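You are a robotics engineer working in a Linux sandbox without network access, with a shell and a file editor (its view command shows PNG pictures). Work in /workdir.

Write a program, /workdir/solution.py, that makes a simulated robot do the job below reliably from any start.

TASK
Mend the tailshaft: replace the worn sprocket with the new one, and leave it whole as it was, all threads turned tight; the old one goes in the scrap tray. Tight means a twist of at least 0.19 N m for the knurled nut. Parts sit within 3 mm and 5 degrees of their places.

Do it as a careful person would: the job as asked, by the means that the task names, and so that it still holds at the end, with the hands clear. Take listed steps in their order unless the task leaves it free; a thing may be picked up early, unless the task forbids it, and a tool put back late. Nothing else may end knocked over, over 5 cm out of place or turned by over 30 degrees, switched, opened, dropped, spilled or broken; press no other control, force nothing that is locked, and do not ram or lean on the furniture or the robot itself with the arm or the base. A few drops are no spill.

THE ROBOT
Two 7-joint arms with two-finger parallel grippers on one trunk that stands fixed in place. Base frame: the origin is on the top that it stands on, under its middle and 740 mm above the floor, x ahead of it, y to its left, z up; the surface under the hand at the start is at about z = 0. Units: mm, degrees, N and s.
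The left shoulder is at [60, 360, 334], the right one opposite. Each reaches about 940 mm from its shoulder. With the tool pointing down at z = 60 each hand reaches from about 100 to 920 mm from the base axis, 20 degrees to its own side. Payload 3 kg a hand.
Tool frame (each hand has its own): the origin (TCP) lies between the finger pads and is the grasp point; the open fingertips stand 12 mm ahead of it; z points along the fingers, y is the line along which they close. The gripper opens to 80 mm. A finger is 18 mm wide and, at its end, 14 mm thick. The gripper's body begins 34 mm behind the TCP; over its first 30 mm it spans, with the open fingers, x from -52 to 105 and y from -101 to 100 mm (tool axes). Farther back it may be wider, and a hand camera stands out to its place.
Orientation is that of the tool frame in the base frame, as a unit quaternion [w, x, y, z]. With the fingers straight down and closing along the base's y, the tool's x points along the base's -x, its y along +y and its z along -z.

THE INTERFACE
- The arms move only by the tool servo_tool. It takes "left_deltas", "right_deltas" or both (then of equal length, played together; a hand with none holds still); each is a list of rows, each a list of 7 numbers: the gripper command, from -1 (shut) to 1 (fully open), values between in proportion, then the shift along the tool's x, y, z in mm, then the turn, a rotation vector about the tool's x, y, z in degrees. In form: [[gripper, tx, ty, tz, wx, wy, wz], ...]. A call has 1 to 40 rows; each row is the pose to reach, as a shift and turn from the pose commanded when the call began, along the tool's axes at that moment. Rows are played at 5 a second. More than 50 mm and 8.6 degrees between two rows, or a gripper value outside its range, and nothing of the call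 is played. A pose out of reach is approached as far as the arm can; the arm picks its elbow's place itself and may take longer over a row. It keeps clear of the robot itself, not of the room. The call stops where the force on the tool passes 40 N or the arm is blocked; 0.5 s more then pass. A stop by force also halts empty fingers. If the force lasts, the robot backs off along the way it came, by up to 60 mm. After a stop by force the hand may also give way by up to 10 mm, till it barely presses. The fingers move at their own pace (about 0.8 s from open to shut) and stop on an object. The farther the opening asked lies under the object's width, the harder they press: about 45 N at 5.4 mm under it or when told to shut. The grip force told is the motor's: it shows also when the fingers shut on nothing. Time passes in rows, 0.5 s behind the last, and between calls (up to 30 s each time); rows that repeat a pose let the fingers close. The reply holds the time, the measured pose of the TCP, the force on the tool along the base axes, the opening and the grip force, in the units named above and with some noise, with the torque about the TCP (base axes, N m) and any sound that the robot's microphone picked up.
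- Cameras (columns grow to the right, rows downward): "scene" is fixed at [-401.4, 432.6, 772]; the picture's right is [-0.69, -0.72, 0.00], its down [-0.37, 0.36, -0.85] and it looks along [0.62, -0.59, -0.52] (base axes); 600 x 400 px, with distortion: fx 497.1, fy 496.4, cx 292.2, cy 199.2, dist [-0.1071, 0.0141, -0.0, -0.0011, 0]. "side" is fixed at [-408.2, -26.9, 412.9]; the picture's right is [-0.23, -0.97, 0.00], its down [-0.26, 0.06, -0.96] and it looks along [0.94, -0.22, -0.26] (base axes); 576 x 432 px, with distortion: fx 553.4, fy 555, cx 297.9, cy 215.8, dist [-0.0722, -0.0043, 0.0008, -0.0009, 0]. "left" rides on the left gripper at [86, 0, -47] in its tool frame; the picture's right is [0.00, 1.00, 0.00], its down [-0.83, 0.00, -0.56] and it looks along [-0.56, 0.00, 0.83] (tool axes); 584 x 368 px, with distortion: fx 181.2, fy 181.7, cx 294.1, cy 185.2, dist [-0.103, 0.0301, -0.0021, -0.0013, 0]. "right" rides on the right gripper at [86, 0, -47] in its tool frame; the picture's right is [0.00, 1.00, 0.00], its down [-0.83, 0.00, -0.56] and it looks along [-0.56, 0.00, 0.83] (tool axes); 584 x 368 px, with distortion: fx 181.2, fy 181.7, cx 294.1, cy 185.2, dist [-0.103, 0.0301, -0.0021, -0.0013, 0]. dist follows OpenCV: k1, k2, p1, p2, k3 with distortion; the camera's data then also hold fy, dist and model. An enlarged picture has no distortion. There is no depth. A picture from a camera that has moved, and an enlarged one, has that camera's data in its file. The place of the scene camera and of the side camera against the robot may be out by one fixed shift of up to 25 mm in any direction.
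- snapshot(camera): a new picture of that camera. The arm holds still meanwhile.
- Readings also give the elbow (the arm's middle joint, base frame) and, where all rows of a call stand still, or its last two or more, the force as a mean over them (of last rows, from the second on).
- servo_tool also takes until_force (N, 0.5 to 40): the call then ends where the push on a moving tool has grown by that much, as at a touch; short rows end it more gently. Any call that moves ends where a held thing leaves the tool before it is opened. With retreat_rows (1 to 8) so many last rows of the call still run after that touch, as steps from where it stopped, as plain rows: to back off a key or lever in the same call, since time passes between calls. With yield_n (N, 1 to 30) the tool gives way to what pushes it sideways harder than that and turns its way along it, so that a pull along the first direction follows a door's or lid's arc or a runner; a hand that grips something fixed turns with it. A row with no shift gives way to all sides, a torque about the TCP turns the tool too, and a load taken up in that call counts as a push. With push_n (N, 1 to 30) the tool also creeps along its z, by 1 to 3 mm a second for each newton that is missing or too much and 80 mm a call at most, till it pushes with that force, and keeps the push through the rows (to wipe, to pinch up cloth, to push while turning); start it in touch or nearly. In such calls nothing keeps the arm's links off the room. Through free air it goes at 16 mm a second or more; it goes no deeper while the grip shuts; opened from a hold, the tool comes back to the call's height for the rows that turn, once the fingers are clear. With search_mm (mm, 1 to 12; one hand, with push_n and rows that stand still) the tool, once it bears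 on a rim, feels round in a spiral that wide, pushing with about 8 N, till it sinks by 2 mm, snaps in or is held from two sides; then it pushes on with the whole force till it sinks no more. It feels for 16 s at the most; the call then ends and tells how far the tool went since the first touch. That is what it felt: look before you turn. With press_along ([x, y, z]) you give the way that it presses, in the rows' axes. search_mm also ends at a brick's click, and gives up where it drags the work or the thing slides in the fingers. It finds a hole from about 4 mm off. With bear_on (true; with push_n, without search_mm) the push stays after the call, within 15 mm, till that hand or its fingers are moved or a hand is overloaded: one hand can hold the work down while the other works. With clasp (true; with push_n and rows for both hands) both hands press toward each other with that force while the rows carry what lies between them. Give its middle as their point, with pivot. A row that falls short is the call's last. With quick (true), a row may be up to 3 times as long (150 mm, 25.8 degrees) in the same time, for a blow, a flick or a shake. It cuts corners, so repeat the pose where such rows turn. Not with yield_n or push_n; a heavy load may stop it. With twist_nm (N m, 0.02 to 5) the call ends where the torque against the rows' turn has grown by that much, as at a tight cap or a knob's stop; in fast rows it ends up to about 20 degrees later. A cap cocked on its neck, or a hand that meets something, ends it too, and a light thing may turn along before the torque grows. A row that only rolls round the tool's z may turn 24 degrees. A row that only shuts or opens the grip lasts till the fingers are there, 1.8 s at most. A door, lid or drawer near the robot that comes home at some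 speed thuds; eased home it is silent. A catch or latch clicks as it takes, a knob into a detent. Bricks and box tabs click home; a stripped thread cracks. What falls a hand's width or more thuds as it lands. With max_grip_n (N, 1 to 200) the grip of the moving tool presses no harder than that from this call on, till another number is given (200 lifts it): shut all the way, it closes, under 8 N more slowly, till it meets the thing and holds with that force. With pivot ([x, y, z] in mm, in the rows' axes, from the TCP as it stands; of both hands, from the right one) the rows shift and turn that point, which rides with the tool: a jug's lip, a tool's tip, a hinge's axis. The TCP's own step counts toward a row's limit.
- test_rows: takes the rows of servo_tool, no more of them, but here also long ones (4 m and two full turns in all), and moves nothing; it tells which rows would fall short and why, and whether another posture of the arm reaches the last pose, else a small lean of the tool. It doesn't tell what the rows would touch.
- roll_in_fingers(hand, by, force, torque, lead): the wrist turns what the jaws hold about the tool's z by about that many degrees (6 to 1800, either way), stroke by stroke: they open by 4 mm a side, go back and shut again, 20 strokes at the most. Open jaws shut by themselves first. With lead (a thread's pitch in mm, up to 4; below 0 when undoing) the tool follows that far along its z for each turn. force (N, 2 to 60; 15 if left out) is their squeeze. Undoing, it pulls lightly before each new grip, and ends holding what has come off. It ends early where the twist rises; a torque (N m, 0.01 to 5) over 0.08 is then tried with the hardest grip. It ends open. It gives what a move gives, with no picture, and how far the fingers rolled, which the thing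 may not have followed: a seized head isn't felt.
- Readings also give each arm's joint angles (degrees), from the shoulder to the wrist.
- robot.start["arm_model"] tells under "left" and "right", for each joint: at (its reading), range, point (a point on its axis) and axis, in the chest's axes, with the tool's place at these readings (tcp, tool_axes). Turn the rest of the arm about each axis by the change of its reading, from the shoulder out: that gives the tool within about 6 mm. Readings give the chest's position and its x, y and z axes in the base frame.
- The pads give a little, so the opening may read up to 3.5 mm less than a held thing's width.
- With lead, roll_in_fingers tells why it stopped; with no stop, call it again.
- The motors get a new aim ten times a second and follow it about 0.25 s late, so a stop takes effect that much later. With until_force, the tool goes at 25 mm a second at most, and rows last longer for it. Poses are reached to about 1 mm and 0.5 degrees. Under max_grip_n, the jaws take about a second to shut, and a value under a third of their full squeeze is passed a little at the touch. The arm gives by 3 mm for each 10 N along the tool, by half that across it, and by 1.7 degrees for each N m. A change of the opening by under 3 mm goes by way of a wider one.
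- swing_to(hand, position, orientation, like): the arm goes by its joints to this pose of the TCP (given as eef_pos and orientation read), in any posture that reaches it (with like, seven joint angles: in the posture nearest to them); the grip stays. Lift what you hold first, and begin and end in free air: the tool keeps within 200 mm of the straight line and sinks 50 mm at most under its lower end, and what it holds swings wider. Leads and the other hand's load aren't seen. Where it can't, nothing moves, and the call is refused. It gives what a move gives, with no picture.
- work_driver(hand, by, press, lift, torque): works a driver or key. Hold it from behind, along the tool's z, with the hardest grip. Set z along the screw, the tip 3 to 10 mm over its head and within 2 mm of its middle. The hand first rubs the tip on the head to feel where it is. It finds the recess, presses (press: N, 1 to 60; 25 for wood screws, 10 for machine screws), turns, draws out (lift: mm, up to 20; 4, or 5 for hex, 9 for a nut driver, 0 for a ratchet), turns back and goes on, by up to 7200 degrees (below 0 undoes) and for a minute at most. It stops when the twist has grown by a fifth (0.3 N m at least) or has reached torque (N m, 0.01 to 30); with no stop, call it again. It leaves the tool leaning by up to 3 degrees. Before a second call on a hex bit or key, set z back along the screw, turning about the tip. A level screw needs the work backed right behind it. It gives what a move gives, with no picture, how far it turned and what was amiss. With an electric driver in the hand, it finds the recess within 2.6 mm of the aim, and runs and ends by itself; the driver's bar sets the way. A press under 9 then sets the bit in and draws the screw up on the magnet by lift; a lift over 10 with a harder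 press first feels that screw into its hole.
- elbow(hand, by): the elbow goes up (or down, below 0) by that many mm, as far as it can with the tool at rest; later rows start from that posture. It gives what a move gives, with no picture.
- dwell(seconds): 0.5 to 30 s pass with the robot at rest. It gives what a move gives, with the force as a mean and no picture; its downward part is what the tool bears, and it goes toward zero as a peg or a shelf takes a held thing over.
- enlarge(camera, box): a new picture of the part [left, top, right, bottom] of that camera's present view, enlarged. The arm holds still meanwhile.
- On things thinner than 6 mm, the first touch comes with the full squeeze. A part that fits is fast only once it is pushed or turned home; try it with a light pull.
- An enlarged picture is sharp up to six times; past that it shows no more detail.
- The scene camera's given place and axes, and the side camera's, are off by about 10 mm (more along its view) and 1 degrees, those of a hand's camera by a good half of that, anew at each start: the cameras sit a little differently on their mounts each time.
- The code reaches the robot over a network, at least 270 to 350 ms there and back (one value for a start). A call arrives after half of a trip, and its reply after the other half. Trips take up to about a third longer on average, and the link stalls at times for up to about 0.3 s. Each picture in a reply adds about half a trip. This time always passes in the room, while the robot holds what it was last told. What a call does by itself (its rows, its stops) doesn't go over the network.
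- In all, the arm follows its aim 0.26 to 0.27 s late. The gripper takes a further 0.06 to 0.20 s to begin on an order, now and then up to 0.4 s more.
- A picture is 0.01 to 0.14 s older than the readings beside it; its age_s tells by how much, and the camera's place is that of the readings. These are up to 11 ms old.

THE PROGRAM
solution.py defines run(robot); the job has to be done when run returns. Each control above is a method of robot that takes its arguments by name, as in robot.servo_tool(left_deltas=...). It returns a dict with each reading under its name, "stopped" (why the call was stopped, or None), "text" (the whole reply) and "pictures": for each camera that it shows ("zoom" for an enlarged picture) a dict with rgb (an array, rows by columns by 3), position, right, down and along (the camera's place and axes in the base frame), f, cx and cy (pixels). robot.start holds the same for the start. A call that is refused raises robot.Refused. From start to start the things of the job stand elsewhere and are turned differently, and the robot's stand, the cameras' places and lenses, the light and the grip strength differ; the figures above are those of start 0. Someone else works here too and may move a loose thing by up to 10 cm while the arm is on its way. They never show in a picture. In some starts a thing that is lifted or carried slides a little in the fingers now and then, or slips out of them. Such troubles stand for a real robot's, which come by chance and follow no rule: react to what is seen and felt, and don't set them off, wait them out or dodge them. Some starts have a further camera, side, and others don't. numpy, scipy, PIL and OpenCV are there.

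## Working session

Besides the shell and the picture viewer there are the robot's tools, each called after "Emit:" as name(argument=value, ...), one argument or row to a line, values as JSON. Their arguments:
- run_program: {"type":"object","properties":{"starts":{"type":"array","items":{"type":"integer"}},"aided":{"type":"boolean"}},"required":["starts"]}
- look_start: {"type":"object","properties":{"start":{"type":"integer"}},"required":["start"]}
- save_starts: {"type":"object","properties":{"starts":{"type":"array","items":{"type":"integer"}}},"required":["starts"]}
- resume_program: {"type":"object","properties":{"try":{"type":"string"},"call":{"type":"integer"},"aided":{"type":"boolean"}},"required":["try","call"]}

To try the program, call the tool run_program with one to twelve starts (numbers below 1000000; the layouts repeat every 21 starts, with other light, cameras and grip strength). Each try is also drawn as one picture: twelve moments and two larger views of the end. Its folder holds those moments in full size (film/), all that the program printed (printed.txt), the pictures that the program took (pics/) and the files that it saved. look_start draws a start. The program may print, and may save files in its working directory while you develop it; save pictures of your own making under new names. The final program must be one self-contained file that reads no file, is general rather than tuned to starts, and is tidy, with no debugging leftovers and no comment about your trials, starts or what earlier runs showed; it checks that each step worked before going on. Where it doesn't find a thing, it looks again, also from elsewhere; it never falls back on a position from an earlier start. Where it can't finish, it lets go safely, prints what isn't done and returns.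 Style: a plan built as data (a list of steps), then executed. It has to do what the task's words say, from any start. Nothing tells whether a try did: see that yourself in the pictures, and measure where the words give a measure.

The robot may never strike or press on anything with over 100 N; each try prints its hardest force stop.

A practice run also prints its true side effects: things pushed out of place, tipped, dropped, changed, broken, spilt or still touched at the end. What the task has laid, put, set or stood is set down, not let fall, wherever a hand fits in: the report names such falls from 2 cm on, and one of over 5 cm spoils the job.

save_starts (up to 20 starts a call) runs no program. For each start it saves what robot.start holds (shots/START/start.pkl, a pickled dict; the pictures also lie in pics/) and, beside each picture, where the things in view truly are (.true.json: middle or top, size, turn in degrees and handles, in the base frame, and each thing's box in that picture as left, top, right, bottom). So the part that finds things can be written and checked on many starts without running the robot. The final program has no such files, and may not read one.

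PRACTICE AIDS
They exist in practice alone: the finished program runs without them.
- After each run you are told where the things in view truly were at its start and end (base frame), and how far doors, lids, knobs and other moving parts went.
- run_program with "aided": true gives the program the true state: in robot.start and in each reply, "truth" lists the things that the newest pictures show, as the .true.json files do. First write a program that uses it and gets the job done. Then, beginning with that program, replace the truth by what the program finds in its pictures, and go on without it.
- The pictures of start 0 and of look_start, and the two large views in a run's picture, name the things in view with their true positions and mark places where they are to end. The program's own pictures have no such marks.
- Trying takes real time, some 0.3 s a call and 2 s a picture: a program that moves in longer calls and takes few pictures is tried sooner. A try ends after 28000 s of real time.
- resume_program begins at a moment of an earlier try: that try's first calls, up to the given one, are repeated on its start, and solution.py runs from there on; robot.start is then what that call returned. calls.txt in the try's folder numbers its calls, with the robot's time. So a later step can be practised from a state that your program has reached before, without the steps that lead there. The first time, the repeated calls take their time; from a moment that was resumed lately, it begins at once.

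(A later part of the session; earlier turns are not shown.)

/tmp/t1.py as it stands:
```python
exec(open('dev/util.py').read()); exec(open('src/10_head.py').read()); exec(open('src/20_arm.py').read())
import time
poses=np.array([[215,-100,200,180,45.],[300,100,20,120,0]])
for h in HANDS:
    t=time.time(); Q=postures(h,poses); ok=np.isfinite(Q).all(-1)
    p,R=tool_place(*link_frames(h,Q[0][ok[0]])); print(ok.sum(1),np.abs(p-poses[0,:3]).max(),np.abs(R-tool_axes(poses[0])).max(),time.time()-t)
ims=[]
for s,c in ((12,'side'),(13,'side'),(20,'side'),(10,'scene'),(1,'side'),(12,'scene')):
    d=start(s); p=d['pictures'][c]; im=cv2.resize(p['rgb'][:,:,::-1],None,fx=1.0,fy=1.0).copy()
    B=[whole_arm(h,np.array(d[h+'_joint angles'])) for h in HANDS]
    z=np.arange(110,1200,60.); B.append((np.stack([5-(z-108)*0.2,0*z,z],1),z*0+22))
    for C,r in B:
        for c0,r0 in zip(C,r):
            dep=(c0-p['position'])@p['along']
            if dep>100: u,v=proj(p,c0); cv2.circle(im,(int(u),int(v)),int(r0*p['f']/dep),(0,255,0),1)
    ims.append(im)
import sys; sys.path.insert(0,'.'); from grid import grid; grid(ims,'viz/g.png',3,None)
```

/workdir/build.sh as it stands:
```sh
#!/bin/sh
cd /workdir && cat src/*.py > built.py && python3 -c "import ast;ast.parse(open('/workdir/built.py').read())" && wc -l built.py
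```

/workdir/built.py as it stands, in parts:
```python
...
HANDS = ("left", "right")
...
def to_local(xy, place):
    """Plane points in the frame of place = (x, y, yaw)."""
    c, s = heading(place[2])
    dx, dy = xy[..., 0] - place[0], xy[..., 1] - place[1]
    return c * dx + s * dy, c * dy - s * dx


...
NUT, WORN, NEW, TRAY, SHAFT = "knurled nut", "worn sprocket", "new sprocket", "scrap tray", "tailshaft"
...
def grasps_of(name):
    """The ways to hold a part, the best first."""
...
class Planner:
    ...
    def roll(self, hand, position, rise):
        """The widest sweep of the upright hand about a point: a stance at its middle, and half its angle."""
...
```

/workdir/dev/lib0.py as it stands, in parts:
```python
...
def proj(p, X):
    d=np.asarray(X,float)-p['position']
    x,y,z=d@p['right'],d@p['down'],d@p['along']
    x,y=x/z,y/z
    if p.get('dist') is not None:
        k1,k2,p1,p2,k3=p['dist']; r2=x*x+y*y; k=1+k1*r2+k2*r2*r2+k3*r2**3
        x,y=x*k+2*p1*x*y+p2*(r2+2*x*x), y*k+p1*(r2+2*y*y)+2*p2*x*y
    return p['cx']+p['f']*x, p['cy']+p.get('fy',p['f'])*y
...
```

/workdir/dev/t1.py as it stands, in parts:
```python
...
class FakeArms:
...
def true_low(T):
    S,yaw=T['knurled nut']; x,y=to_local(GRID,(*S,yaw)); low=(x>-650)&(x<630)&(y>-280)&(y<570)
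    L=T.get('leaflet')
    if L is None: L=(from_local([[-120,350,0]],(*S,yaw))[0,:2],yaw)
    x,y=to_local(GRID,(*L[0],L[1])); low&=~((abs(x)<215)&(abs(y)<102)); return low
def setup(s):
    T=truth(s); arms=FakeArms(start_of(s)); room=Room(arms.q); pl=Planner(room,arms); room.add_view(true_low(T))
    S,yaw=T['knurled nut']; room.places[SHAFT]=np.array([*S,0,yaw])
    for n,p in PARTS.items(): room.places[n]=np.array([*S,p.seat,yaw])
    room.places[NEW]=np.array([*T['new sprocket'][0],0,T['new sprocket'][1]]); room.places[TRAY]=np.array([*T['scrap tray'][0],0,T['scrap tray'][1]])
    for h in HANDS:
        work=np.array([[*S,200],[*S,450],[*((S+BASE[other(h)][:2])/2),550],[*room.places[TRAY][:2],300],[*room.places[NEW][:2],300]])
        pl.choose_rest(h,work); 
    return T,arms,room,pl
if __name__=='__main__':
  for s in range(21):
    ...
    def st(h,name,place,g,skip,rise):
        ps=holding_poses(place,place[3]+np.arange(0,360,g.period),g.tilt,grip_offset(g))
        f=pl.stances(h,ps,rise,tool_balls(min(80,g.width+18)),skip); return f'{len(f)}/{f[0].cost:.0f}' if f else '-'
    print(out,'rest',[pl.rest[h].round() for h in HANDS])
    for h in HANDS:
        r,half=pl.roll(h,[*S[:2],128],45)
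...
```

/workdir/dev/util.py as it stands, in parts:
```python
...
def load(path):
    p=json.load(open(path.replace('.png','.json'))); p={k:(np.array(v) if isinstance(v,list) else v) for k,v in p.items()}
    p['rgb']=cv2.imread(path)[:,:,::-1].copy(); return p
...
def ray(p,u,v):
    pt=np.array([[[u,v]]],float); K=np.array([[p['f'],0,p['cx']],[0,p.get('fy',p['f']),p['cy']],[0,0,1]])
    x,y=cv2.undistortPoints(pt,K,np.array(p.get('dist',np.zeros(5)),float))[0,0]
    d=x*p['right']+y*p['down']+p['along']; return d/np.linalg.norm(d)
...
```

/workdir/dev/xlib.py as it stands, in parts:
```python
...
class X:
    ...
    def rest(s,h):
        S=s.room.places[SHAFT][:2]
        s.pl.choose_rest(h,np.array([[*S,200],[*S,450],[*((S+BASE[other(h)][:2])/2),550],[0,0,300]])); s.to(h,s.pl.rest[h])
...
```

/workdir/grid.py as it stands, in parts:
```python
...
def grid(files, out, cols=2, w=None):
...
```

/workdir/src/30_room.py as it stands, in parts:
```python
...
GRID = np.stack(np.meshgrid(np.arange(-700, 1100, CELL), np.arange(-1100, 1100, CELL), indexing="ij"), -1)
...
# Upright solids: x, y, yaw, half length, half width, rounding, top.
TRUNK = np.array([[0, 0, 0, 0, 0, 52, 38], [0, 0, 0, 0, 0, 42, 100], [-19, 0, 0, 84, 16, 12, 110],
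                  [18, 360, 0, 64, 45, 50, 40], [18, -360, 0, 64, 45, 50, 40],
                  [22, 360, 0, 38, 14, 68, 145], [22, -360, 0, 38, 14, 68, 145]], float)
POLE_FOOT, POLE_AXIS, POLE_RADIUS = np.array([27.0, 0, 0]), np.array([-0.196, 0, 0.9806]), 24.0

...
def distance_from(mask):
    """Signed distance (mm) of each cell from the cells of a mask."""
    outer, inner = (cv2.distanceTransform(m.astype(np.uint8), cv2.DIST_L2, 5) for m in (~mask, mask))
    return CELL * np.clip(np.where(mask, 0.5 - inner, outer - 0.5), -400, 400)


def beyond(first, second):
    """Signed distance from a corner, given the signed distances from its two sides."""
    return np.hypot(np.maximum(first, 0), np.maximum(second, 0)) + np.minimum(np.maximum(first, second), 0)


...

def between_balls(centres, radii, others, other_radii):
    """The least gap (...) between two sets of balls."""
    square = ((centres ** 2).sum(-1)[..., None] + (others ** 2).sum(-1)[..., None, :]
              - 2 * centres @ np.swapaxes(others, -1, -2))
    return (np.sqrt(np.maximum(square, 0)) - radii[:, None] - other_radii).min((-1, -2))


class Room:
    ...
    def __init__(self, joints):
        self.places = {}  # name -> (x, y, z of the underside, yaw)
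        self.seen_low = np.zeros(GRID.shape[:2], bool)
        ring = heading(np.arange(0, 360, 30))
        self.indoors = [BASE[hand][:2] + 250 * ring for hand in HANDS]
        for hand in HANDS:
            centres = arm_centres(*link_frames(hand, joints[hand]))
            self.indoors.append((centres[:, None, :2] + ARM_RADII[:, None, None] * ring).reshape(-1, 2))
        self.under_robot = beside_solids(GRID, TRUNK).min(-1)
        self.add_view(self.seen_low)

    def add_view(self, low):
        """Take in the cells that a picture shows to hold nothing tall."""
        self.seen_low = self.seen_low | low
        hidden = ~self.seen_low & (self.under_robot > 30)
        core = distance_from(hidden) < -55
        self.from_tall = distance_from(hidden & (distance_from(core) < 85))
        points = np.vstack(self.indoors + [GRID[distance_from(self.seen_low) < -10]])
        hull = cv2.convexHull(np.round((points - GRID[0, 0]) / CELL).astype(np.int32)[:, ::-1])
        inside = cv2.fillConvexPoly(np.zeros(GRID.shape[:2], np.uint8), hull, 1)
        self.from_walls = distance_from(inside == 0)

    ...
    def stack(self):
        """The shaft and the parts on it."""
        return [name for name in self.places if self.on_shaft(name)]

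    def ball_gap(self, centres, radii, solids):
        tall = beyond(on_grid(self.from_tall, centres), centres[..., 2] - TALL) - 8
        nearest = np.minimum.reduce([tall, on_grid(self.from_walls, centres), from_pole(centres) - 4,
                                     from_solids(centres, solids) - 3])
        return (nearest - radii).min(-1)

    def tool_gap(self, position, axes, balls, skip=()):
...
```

View /workdir/viz/a.png

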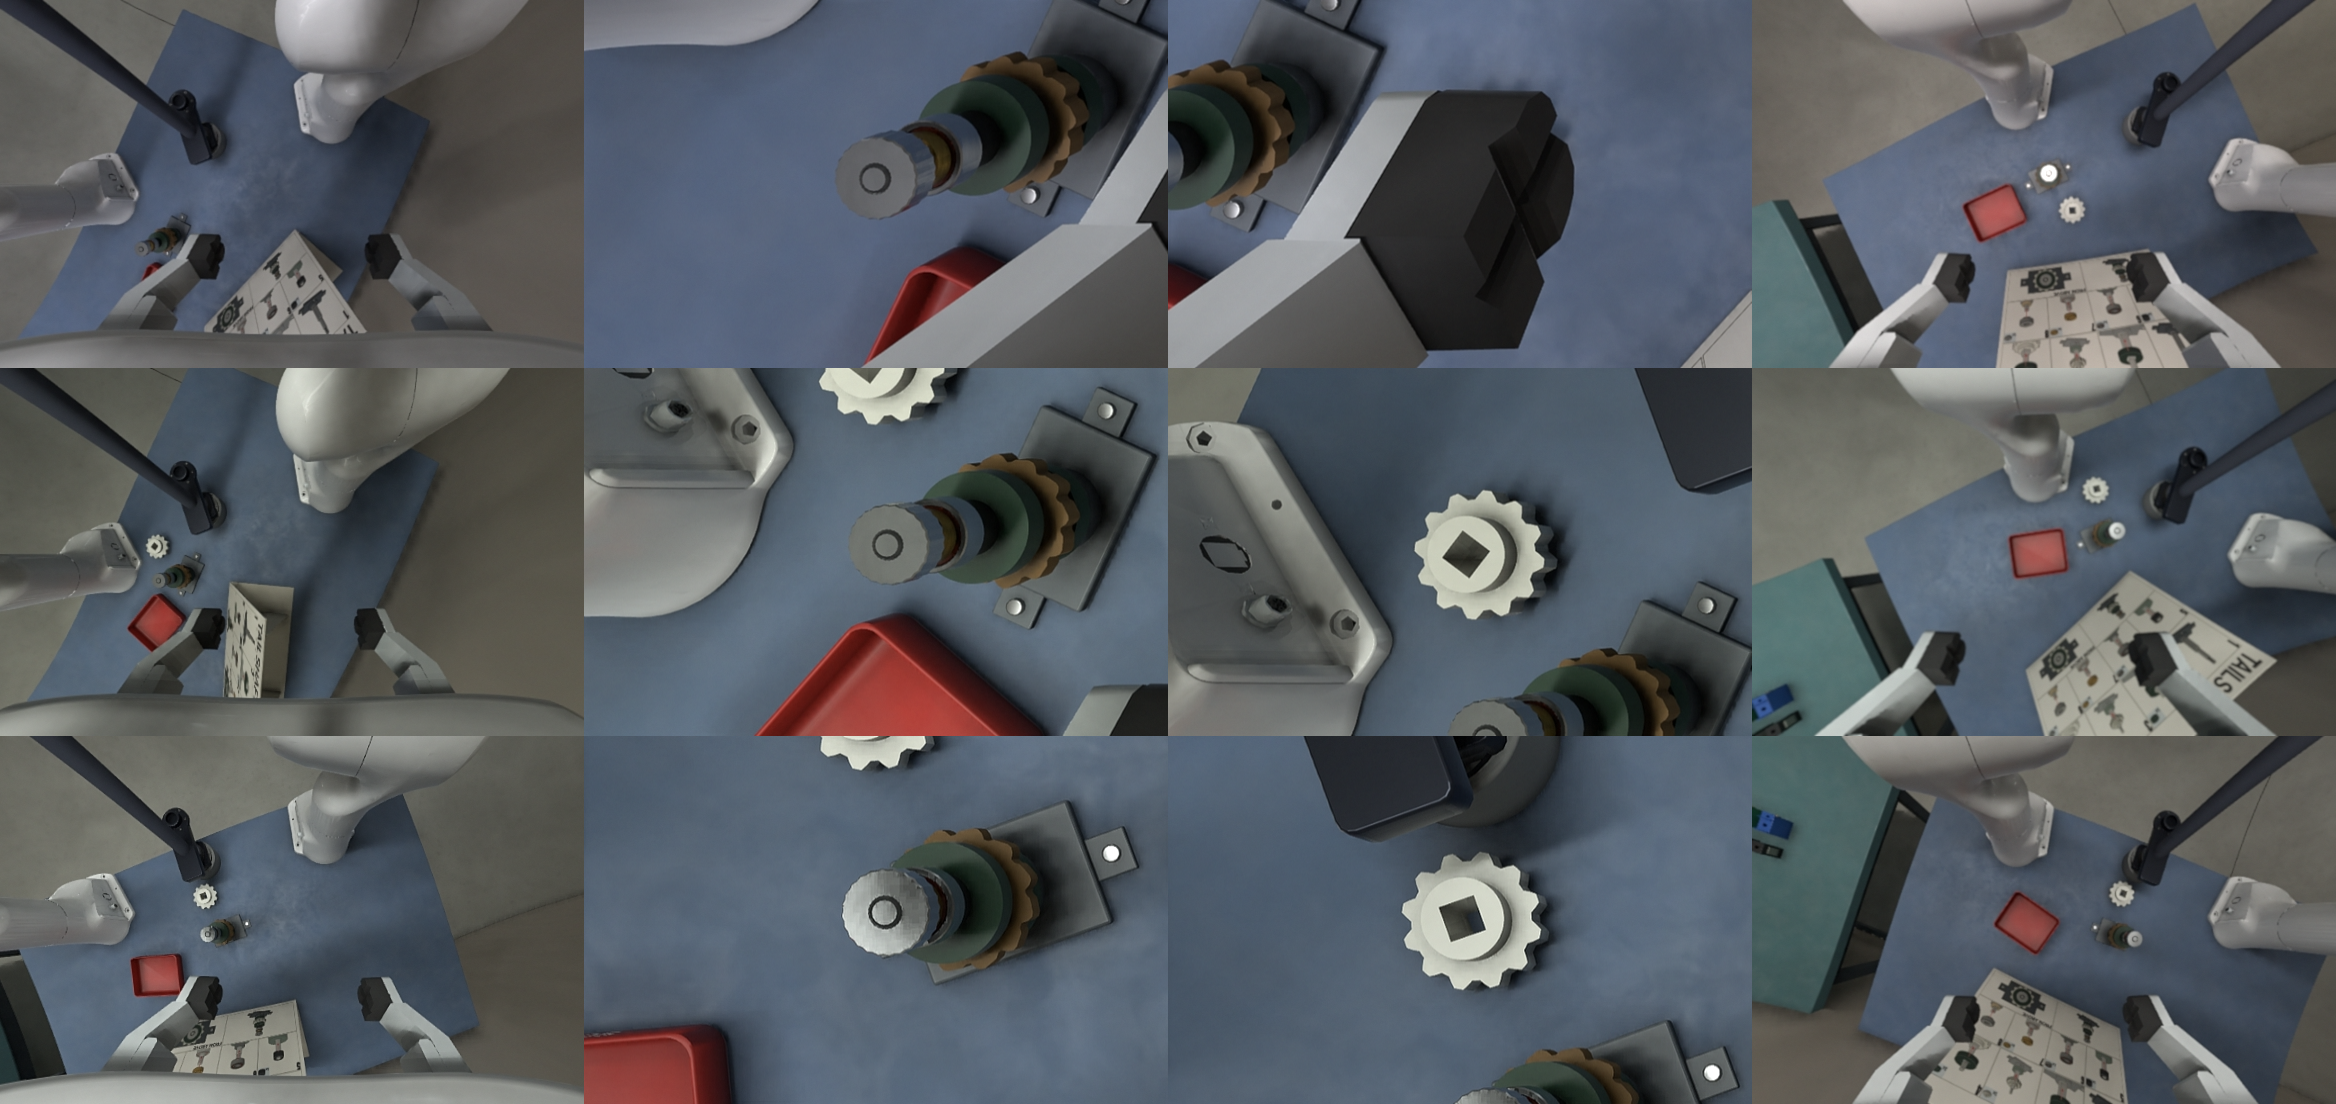

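```bash
cd /workdir; python3 - <<'E'
import pickle,cv2,numpy as np
d=pickle.load(open('data/mast5.pkl','rb'))
for i,e in enumerate(d): print(i,e['hand'],e['tag'],e['pic']['rgb'].shape,np.round(e['pic']['position']),e['pic']['f'],np.round(e['pic']['along'],2))
ims=[np.clip(255*(cv2.resize(e['pic']['rgb'],(876,552))/255.)**0.55,0,255).astype('u1') for e in d[-4:]]
cv2.imwrite('viz/a.png',np.vstack([np.hstack(ims[:2]),np.hstack(ims[2:])])[...,::-1])
E
cat dev/e10.py
```

```text
0 left survey (368, 584, 3) [216. 180. 527.] 181.2 [ 0.  0. -1.]
1 left nut (372, 584, 3) [216. -14. 222.] 659.0 [ 0.   -0.56 -0.83]
2 left nut (372, 584, 3) [ 130. -100.  222.] 659.0 [ 0.56 -0.   -0.83]
3 left nut (372, 584, 3) [ 216. -186.  222.] 659.0 [-0.    0.56 -0.83]
4 left nut (372, 584, 3) [ 302. -100.  221.] 654.4 [-0.56  0.   -0.83]
5 left nut (372, 584, 3) [ 189. -100.  269.] 722.1 [-0.19 -0.   -0.98]
6 left nut (372, 584, 3) [202. -77. 269.] 722.1 [-0.09  0.16 -0.98]
7 left nut (372, 584, 3) [ 203. -124.  268.] 722.9 [-0.1  -0.16 -0.98]
8 left nut (372, 584, 3) [ 165. -100.  383.] 1060.9 [ 0.07  0.   -1.  ]
9 left mast (372, 584, 3) [149.  -1. 358.] 511.7 [-0.44  0.   -0.9 ]
10 left mast (372, 584, 3) [257. 148. 202.] 493.8 [-0.59 -0.41 -0.69]
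11 left base (368, 584, 3) [208. 243. 296.] 181.2 [-0.2   0.19 -0.96]
12 left base (368, 584, 3) [121. 196. 344.] 181.2 [-0.    0.19 -0.98]
def run(robot):
    x=X(robot); a=x.arms; S=np.array([215.,-100]); x.know(S,-90,(548,-15,-92),(276,-343,-110),(200,51,-117))
    x.rest('right'); h='left'; x.go(h,[[260,180,440,180,34]]); x.pic(h,tag='survey')
    for az,tilt,z in ((90,0,175),(180,0,175),(270,0,175),(0,0,175),(180,45,175),(120,45,175),(240,45,175),(180,30,300)):
        if x.go(h,[[*S,z,az,tilt]]): x.pic(h,[*S,125],35,tag='nut')
    for pose in ([150,0,260,180,60],[120,100,200,225,65],[30,170,200,270,50],[230,130,110,215,80],[170,160,120,250,75]):
        if x.go(h,[pose]): x.pic(h,[10,0,70],110,tag='mast')
    for pose in ([220,230,200,135,50],[120,170,250,90,45]):
        if x.go(h,[pose]): x.pic(h,tag='base')
    first=True
    for bearing in (0,45,90):
      for z in (35,130,300):
        for rel,tilt in ((180,0),(135,0),(90,0),(0,0),(180,45),(135,45),(90,45),(0,20)):
            if bearing==90 and (z!=35): continue
            az=bearing+rel; u=heading(bearing)
            if rel==0: az=bearing
            start=np.array([*(215*u),max(z,200)+20,az,tilt]) if bearing==0 else np.array([*(190*u),max(z,200)+40,az,tilt])
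            keep=dict(x.room.places); ok=x.go(h,[start]); 
            if not ok: continue
            rs=np.linspace(190,50,36); poses=np.array([[*(r*u),z,az,tilt] for r in rs])
            r=a.call('test_rows',left_deltas=a.rows(h,poses)); t=[l for l in r['text'].split('\n') if 'short' in l or 'posture' in l or 'lean' in l]
            m=re.search(r'rows? (\d+)',t[0]) if t else None
            say('probe',bearing,z,az,tilt,'r',rs[int(m.group(1))-1] if m else None,'q',a.joints(h).round().astype(int).tolist(),'|',' '.join(t)[:(600 if first else 150)]); first=False
    x.save()
```

View /workdir/viz/a.png

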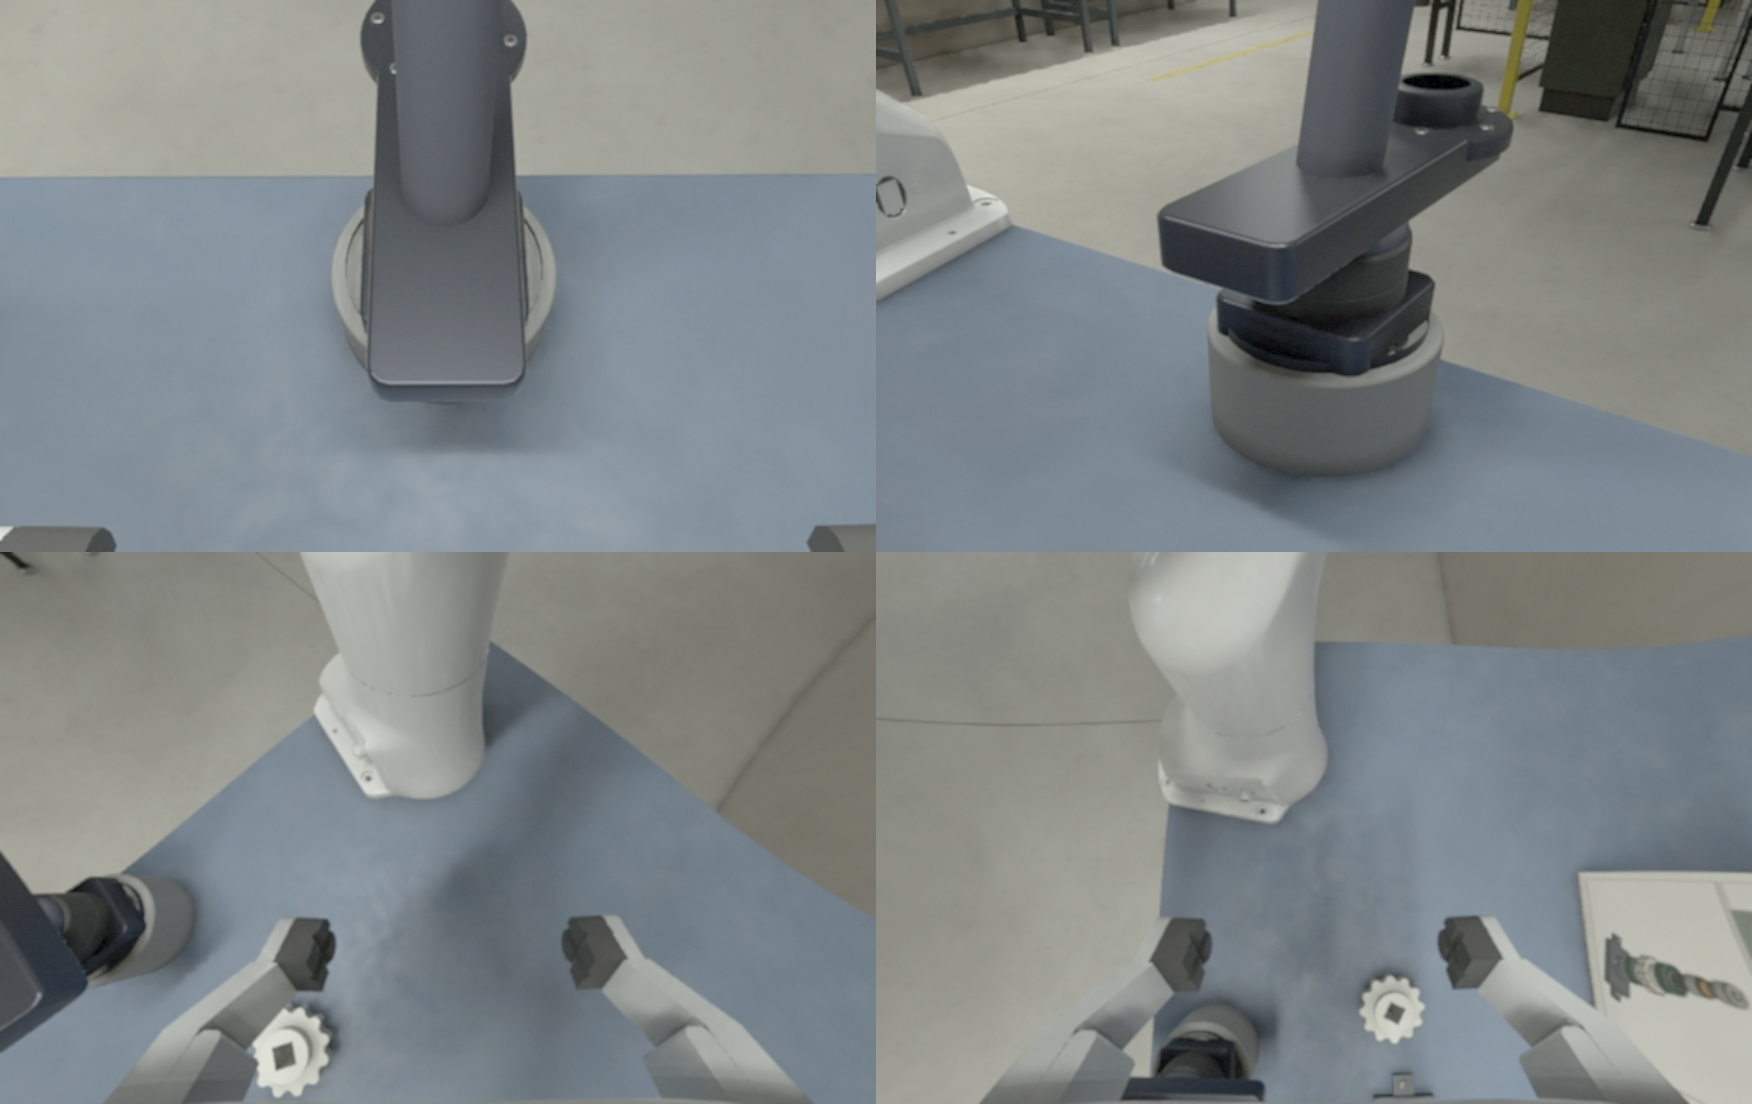

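```bash
cd /workdir; python3 - <<'E'
exec(open('dev/util.py').read())
import pickle
d=pickle.load(open('data/mast5.pkl','rb'))
A,B=d[9]['pic'],d[10]['pic']
for p in (A,B):
    for k in('position','right','down','along'): p[k]=np.array(p[k])
def tri(a,b):
    r1=ray(A,a[0]/1.5,a[1]/552*372); r2=ray(B,(b[0]-876)/1.5,b[1]/552*372)
    t=np.linalg.lstsq(np.c_[r1,-r2],B['position']-A['position'],rcond=None)[0]
    return A['position']+t[0]*r1,B['position']+t[1]*r2
print(tri((524,381),(1283,249))); print(tri((371,381),(1160,215)))
print('pole foot front',tri((445,226),(1312,172)))
print('plate bottom corner',tri((520,398),(1283,303)))
def hit(p,u,v,z):
    r=ray(p,u,v); return p['position']+r*(z-p['position'][2])/r[2]
for z in (30,40,50): print(z,hit(A,332/1.5,280/552*372,z),hit(A,556/1.5,280/552*372,z))
print(hit(B,(1290-876)/1.5,470/552*372,0),hit(B,(1212-876)/1.5,410/552*372,0),hit(B,(1434-876)/1.5,415/552*372,0))
# overlay model
im=np.clip(255*(cv2.resize(B['rgb'],(584*2,372*2))/255.)**0.55,0,255).astype('u1')[...,::-1].copy()
def ring(c,r,z):
    a=np.radians(np.arange(0,360,5)); P=np.c_[c[0]+r*np.cos(a),c[1]+r*np.sin(a),0*a+z]; u,v=proj(B,P)
    for x,y in zip(u,v): cv2.circle(im,(int(2*x),int(2*y)),1,(0,255,255),-1)
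ring((0,0),50,0); ring((0,0),50,45); ring((0,0),35,80); ring((0,0),20,125)
cv2.imwrite('viz/a.png',im)
E
```

```text
(array([ 70.85,  27.71, 114.35]), array([ 71.58,  26.83, 114.01]))
(array([ 70.45, -22.85, 113.27]), array([ 70.07, -22.48, 113.36]))
pole foot front (array([ 13.26,   1.93, 117.37]), array([ 14.17,   0.75, 116.84]))
plate bottom corner (array([71.65, 27.99, 97.49]), array([71.99, 27.59, 97.35]))
30 [ -6.64 -50.59  30.  ] [-6.54 55.32 30.  ]
40 [ -1.88 -49.07  40.  ] [-1.79 53.6  40.  ]
50 [  2.88 -47.56  50.  ] [ 2.97 51.88 50.  ]
[35.64  9.85  0.  ] [ 17.47 -47.76   0.  ] [-41.13  42.86   0.  ]
```

View /workdir/viz/a.png

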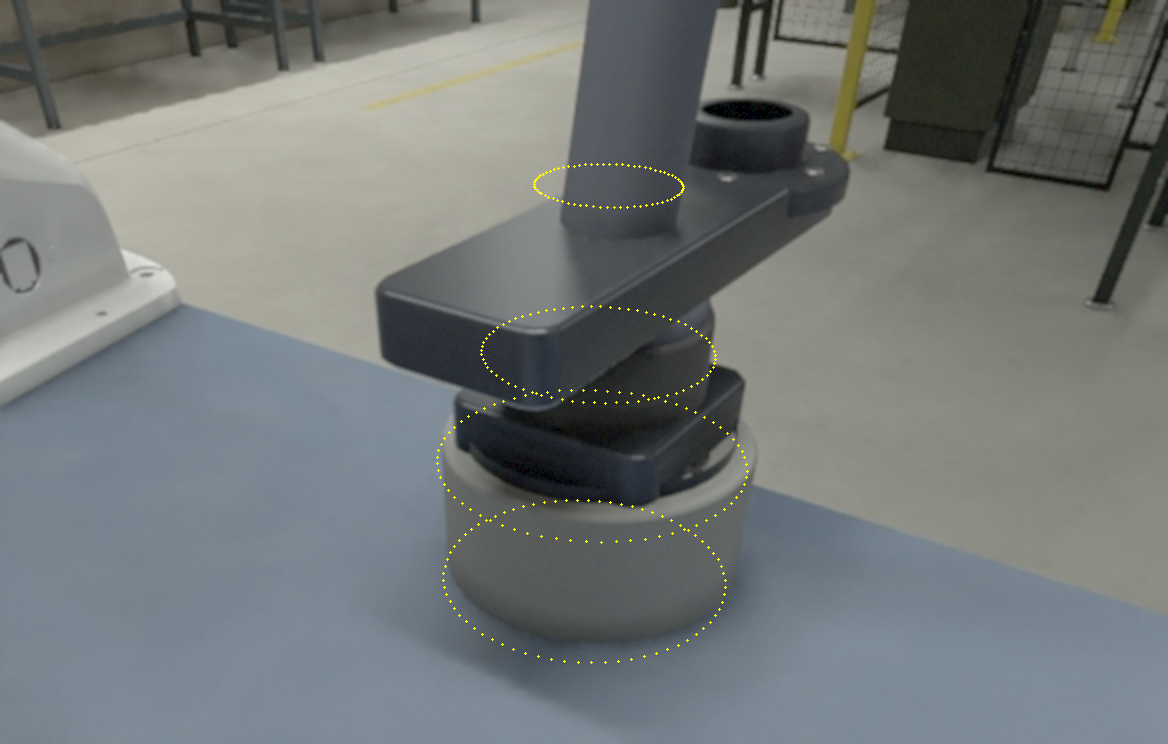

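```bash
cd /workdir; python3 - <<'E'
import re
s=open('src/30_room.py').read()
s=s.replace('''TRUNK = np.array([[0, 0, 0, 0, 0, 52, 38], [0, 0, 0, 0, 0, 42, 100], [-19, 0, 0, 84, 16, 12, 110],''','''TRUNK = np.array([[0, 0, 0, 0, 0, 51, 44], [0, 0, 0, 27, 27, 8, 58], [-19, 0, 0, 90, 21, 5, 110],''')
s=s.replace('''def between_balls(''','''def from_leaflet(points, place):
    """Distance from the leaflet, a tent of card that stands at place = (x, y, yaw)."""
    x, y = to_local(points, place)
    slopes = []
    for foot, ridge in ((LEAFLET[0], LEAFLET[1]), (LEAFLET[1], LEAFLET[2])):
        dy, dz = (ridge - foot) / np.linalg.norm(ridge - foot)
        slopes.append(dy * (points[..., 2] - foot[1]) - dz * (y - foot[0]))
    return beyond(np.abs(x) - LEAFLET_HALF, np.maximum.reduce(slopes + [points[..., 2] - LEAFLET[1, 1]]))


def between_balls(''')
s=s.replace('''POLE_FOOT, POLE_AXIS''','''LEAFLET, LEAFLET_HALF = np.array([[-96.5, 0], [38, 265], [96.5, 0]]), 210.0  # its section: y, z
POLE_FOOT, POLE_AXIS''',1)
s=s.replace('''        self.seen_low = np.zeros(GRID.shape[:2], bool)
''','''        self.leaflet = None
        self.seen_low = np.zeros(GRID.shape[:2], bool)
''')
s=s.replace('''        core = distance_from(hidden) < -55
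''','''        if self.leaflet is not None:
            x, y = to_local(GRID, self.leaflet)
            hidden &= (np.abs(x) > LEAFLET_HALF + 30) | (y < LEAFLET[0, 0] - 30) | (y > LEAFLET[1, 0])
        core = distance_from(hidden) < -55
''')
s=s.replace('''        return (nearest - radii).min(-1)
''','''        if self.leaflet is not None:
            nearest = np.minimum(nearest, from_leaflet(centres, self.leaflet) - 9)
        return (nearest - radii).min(-1)
''')
open('src/30_room.py','w').write(s)
s=open('dev/t1.py').read()
s=s.replace("pl=Planner(room,arms); room.add_view(true_low(T))","pl=Planner(room,arms); L=T.get('leaflet'); room.leaflet=None if L is None else np.array([*L[0],L[1]]); room.add_view(true_low(T))")
s=s[:s.index("    for h in HANDS:\n        r,half")]+'''    full=dict(room.places)
    for h in HANDS:
        room.places=dict(full); r,half=pl.roll(h,[*S[:2],128],45)
        a=['   ',h,'roll',half,r and round(r.cost),'sleeve',st(h,'spacer sleeve',room.places['spacer sleeve'],grasps_of('spacer sleeve')[0],room.stack(),70),
          'worn',st(h,WORN,room.places[WORN],grasps_of(WORN)[0],room.stack(),110)]
        room.places={k:v for k,v in full.items() if k in(SHAFT,NEW,TRAY)}
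        print(*a,'new',*[st(h,NEW,room.places[NEW],g,[NEW],40) for g in grasps_of(NEW)],
          '| tray',*[st(h,WORN,room.places[TRAY]+[0,0,4,0],g,[WORN],50) for g in grasps_of(WORN)[1:]])
'''
s=s.replace("    print(out,'rest',[pl.rest[h].round() for h in HANDS])\n","    print(out,'new',room.places[NEW][:2],'leaflet',room.leaflet)\n")
open('dev/t1.py','w').write(s)
E
./build.sh; time python3 dev/t1.py
```

```text
665 built.py
 0 S[ 223. -202.] new [ 289. -107.] leaflet [507.  10. -62.]
    left roll 120.0 22 sleeve 24/2 worn 9/6 new 5/10 23/3 18/2 14/3 7/12 | tray 24/3 20/4 5/26 -
    right roll 0 None sleeve - worn 5/9 new 6/7 23/18 18/5 14/4 8/11 | tray 9/26 24/9 10/18 -
 1 S[215.   0.] new [327. 212.] leaflet [555.  98. -73.]
    left roll 120.0 28 sleeve 24/9 worn 11/5 new 5/7 14/26 24/10 14/7 6/10 | tray 24/3 22/4 7/26 -
    right roll 120.0 28 sleeve 24/10 worn 11/6 new 5/15 24/4 24/5 16/9 5/17 | tray 24/26 9/30 5/27 -
 2 S[ 152. -131.] new [  41. -189.] leaflet [446. -17. -25.]
    left roll 120.0 22 sleeve 24/3 worn 7/5 new - 6/4 5/28 1/47 - | tray 24/6 16/4 6/19 -
    right roll 0 None sleeve - worn 5/13 new - - 3/44 - 1/50 | tray 23/24 9/39 4/33 -
 3 S[ 223. -202.] new [143.  -3.] leaflet [ 504. -107.  -41.]
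    left roll 120.0 22 sleeve 24/2 worn 9/5 new 5/14 9/21 4/14 8/4 5/19 | tray - 9/7 5/23 -
    right roll 0 None sleeve - worn 5/11 new 5/14 9/22 4/16 8/6 5/11 | tray 15/26 24/10 10/19 -
 4 S[ 223. -202.] new [172. -96.] leaflet [ 474. -113.  -56.]
    left roll 120.0 22 sleeve 24/2 worn 9/5 new 1/35 22/3 20/8 6/14 3/29 | tray - 7/10 5/22 -
    right roll 0 None sleeve - worn 5/10 new 1/28 22/24 20/17 6/9 2/23 | tray 16/23 24/8 10/19 -
 5 S[ 215. -100.] new [200.  51.] leaflet [548. -15. -92.]
    left roll 120.0 22 sleeve 24/3 worn 9/5 new 5/8 24/19 24/4 13/4 9/10 | tray 23/3 18/5 5/20 -
    right roll 24.0 151 sleeve - worn 7/6 new 6/7 24/5 24/5 14/5 9/11 | tray 23/23 10/35 5/30 -
 6 S[ 223. -202.] new [204. -47.] leaflet [416.   3. -47.]
    left roll 120.0 22 sleeve 24/3 worn 9/6 new - 24/4 24/3 10/19 1/42 | tray 22/6 12/10 5/24 -
    right roll 0 None sleeve - worn 5/9 new - 24/18 24/5 10/31 1/63 | tray 24/12 24/4 10/18 -
 7 S[215. 100.] new [107. 202.] leaflet [605.  53. -79.]
    left roll 120.0 44 sleeve 21/27 worn 7/6 new 1/44 - 2/42 3/41 - | tray 24/4 24/5 10/19 -
    right roll 120.0 22 sleeve 24/3 worn 10/5 new 1/54 7/15 4/21 3/25 - | tray 24/25 23/16 9/19 -
 8 S[215.   0.] new [100. -24.] leaflet [ 546. -100.  -97.]
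    left roll 120.0 28 sleeve 23/9 worn 11/5 new - - - - - | tray 24/3 24/4 8/19 -
    right roll 120.0 28 sleeve 24/10 worn 11/7 new - - - - - | tray 24/21 12/23 5/24 -
 9 S[131.  11.] new [  36. -161.] leaflet None
    left roll 54.0 79 sleeve 10/19 worn 4/7 new 1/33 24/6 14/20 3/24 3/34 | tray 24/13 24/3 9/20 -
    right roll 54.0 82 sleeve 9/17 worn 4/6 new 1/42 22/25 6/45 - 2/35 | tray 24/3 24/3 9/18 -
10 S[ 223. -202.] new [152.  86.] leaflet [468. -39. -45.]
    left roll 120.0 22 sleeve 24/3 worn 9/5 new 1/55 14/24 18/19 2/27 - | tray 22/6 10/9 5/20 -
    right roll 0 None sleeve - worn 5/9 new 1/17 14/9 18/7 4/12 1/18 | tray 24/10 24/4 10/19 -
11 S[223. 202.] new [310. 338.] leaflet None
    left roll 0 None sleeve - worn 6/12 new 6/5 24/21 19/19 15/6 12/9 | tray 4/52 3/35 1/65 -
    right roll 120.0 22 sleeve 24/5 worn 9/9 new 3/13 23/9 14/7 8/8 4/19 | tray 19/34 10/16 1/44 -
12 S[165. -50.] new [194. 171.] leaflet [549. -33. -96.]
    left roll 114.0 28 sleeve 24/5 worn 6/6 new 6/6 24/19 15/23 14/10 9/9 | tray 24/4 24/4 8/19 -
    right roll 120.0 48 sleeve 23/22 worn 5/7 new 8/7 24/6 24/5 18/5 11/11 | tray 24/24 22/19 6/19 -
13 S[131.  11.] new [ -81. -208.] leaflet None
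    left roll 54.0 79 sleeve 10/19 worn 4/7 new 3/29 11/17 6/14 7/22 2/19 | tray 24/12 24/3 10/20 -
    right roll 54.0 82 sleeve 9/18 worn 4/6 new 3/20 11/25 - 6/17 2/14 | tray 24/3 24/4 10/17 -
14 S[223. 202.] new [196. 430.] leaflet None
    left roll 0 None sleeve - worn 6/12 new 2/25 - 1/55 1/64 6/17 | tray - 3/36 1/66 -
    right roll 120.0 35 sleeve 24/5 worn 8/9 new 1/19 - - 2/18 2/16 | tray - 8/16 1/46 -
15 S[ 223. -202.] new [ 278. -129.] leaflet [476. -26. -27.]
    left roll 120.0 22 sleeve 24/3 worn 9/5 new - 15/14 8/14 - 1/21 | tray 24/3 16/4 5/20 -
    right roll 0 None sleeve - worn 5/13 new - 13/26 8/14 - 1/23 | tray 23/21 24/6 10/18 -
16 S[ 223. -202.] new [  79. -142.] leaflet [487.  28. -34.]
    left roll 120.0 22 sleeve 24/2 worn 9/6 new - 22/5 15/7 4/26 - | tray 24/4 17/5 5/20 -
    right roll 0 None sleeve - worn 5/9 new - 19/21 7/24 4/48 - | tray 23/18 24/4 10/19 -
17 S[223. 202.] new [317. 302.] leaflet None
    left roll 0 None sleeve - worn 6/12 new 5/6 24/22 22/17 12/3 9/9 | tray - 2/43 - -
    right roll 120.0 22 sleeve 24/5 worn 9/9 new 2/17 24/6 24/7 6/8 2/25 | tray - 4/35 - -
18 S[215. 100.] new [116.  26.] leaflet [585. -21. -99.]
    left roll 120.0 44 sleeve 21/27 worn 7/6 new - - 1/46 1/26 1/35 | tray 24/5 24/5 8/19 -
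    right roll 120.0 22 sleeve 24/3 worn 10/5 new - - 1/43 1/31 1/43 | tray 24/21 11/23 6/24 -
19 S[215. -50.] new [205.  71.] leaflet [ 582. -100.  -89.]
    left roll 120.0 22 sleeve 24/3 worn 9/4 new 3/18 23/22 23/15 10/14 8/18 | tray 24/2 24/3 10/19 -
    right roll 120.0 40 sleeve 24/18 worn 8/6 new 4/7 23/5 23/4 11/5 7/11 | tray 22/23 24/7 10/19 -
20 S[ 223. -202.] new [178. -54.] leaflet [481.  -2. -53.]
    left roll 120.0 22 sleeve 24/2 worn 9/5 new 4/8 22/4 22/3 13/5 4/16 | tray 24/3 14/7 5/23 -
    right roll 0 None sleeve - worn 5/9 new 4/8 22/21 22/9 11/5 4/17 | tray 24/9 24/5 10/20 -
real	0m24.687s
user	0m23.307s
sys	0m1.335s
```

```bash
cd /workdir
cat > dev/c1.py <<'E'
exec(open('/workdir/dev/t1.py').read().split("if __name__")[0])
import matplotlib; matplotlib.use('Agg'); import matplotlib.pyplot as plt
fig,ax=plt.subplots(4,5,figsize=(22,16)); ax=ax.ravel(); k=0
for s in (0,1,2,3,7,8,9,13,15,18):
    for e in pickle.load(open(f'data/survey_{s}.pkl','rb')):
        if e['tag']!='survey': continue
        im=cv2.GaussianBlur(e['pic']['rgb'].astype('f4'),(0,0),0.8).reshape(-1,3)[::3]; L=np.log(im+4)
        ax[k].scatter(L[:,2]-L[:,0],L[:,1]-(L[:,0]+L[:,2])/2,c=np.clip(im/255*1.4,0,1),s=1); ax[k].set_xlim(-1.3,.8); ax[k].set_ylim(-.6,.4); ax[k].grid(); ax[k].set_title(f"{s} {e['hand']}"); k+=1
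plt.tight_layout(); plt.savefig('viz/a.png',dpi=80)
E
python3 dev/c1.py
```

```text
Traceback (most recent call last):
  File "/workdir/dev/c1.py", line 2, in <module>
    import matplotlib; matplotlib.use('Agg'); import matplotlib.pyplot as plt
    ^^^^^^^^^^^^^^^^^
ModuleNotFoundError: No module named 'matplotlib'
```

```bash
cd /workdir; cat > dev/c1.py <<'E'
exec(open('/workdir/dev/t1.py').read().split("if __name__")[0])
tiles=[]
for s in (0,1,2,3,7,8,9,13,15,18):
    for e in pickle.load(open(f'data/survey_{s}.pkl','rb')):
        if e['tag']!='survey': continue
        im=cv2.GaussianBlur(e['pic']['rgb'].astype('f4'),(0,0),0.8).reshape(-1,3); L=np.log(im+4)
        t=np.full((250,440,3),255,'u1'); X=lambda a:np.clip(((a+1.4)*200).astype(int),0,439); Y=lambda b:np.clip(((0.45-b)*220).astype(int),0,249)
        t[Y(L[:,1]-(L[:,0]+L[:,2])/2),X(L[:,2]-L[:,0])]=np.clip(im*1.3,0,255)[:,::-1]
        for a in np.arange(-1.2,.8,.2): cv2.line(t,(int(X(a)),0),(int(X(a)),250),(0,0,0) if abs(a)<.01 else (200,200,200))
        for b in np.arange(-.6,.41,.2): cv2.line(t,(0,int(Y(b))),(440,int(Y(b))),(0,0,0) if abs(b)<.01 else (200,200,200))
        cv2.putText(t,f"{s} {e['hand']}",(5,15),0,.5,(0,0,255)); tiles.append(t)
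cv2.imwrite('viz/a.png',np.vstack([np.hstack(tiles[i:i+4]) for i in range(0,20,4)]))
E
python3 dev/c1.py
```

```text
(no output)
```

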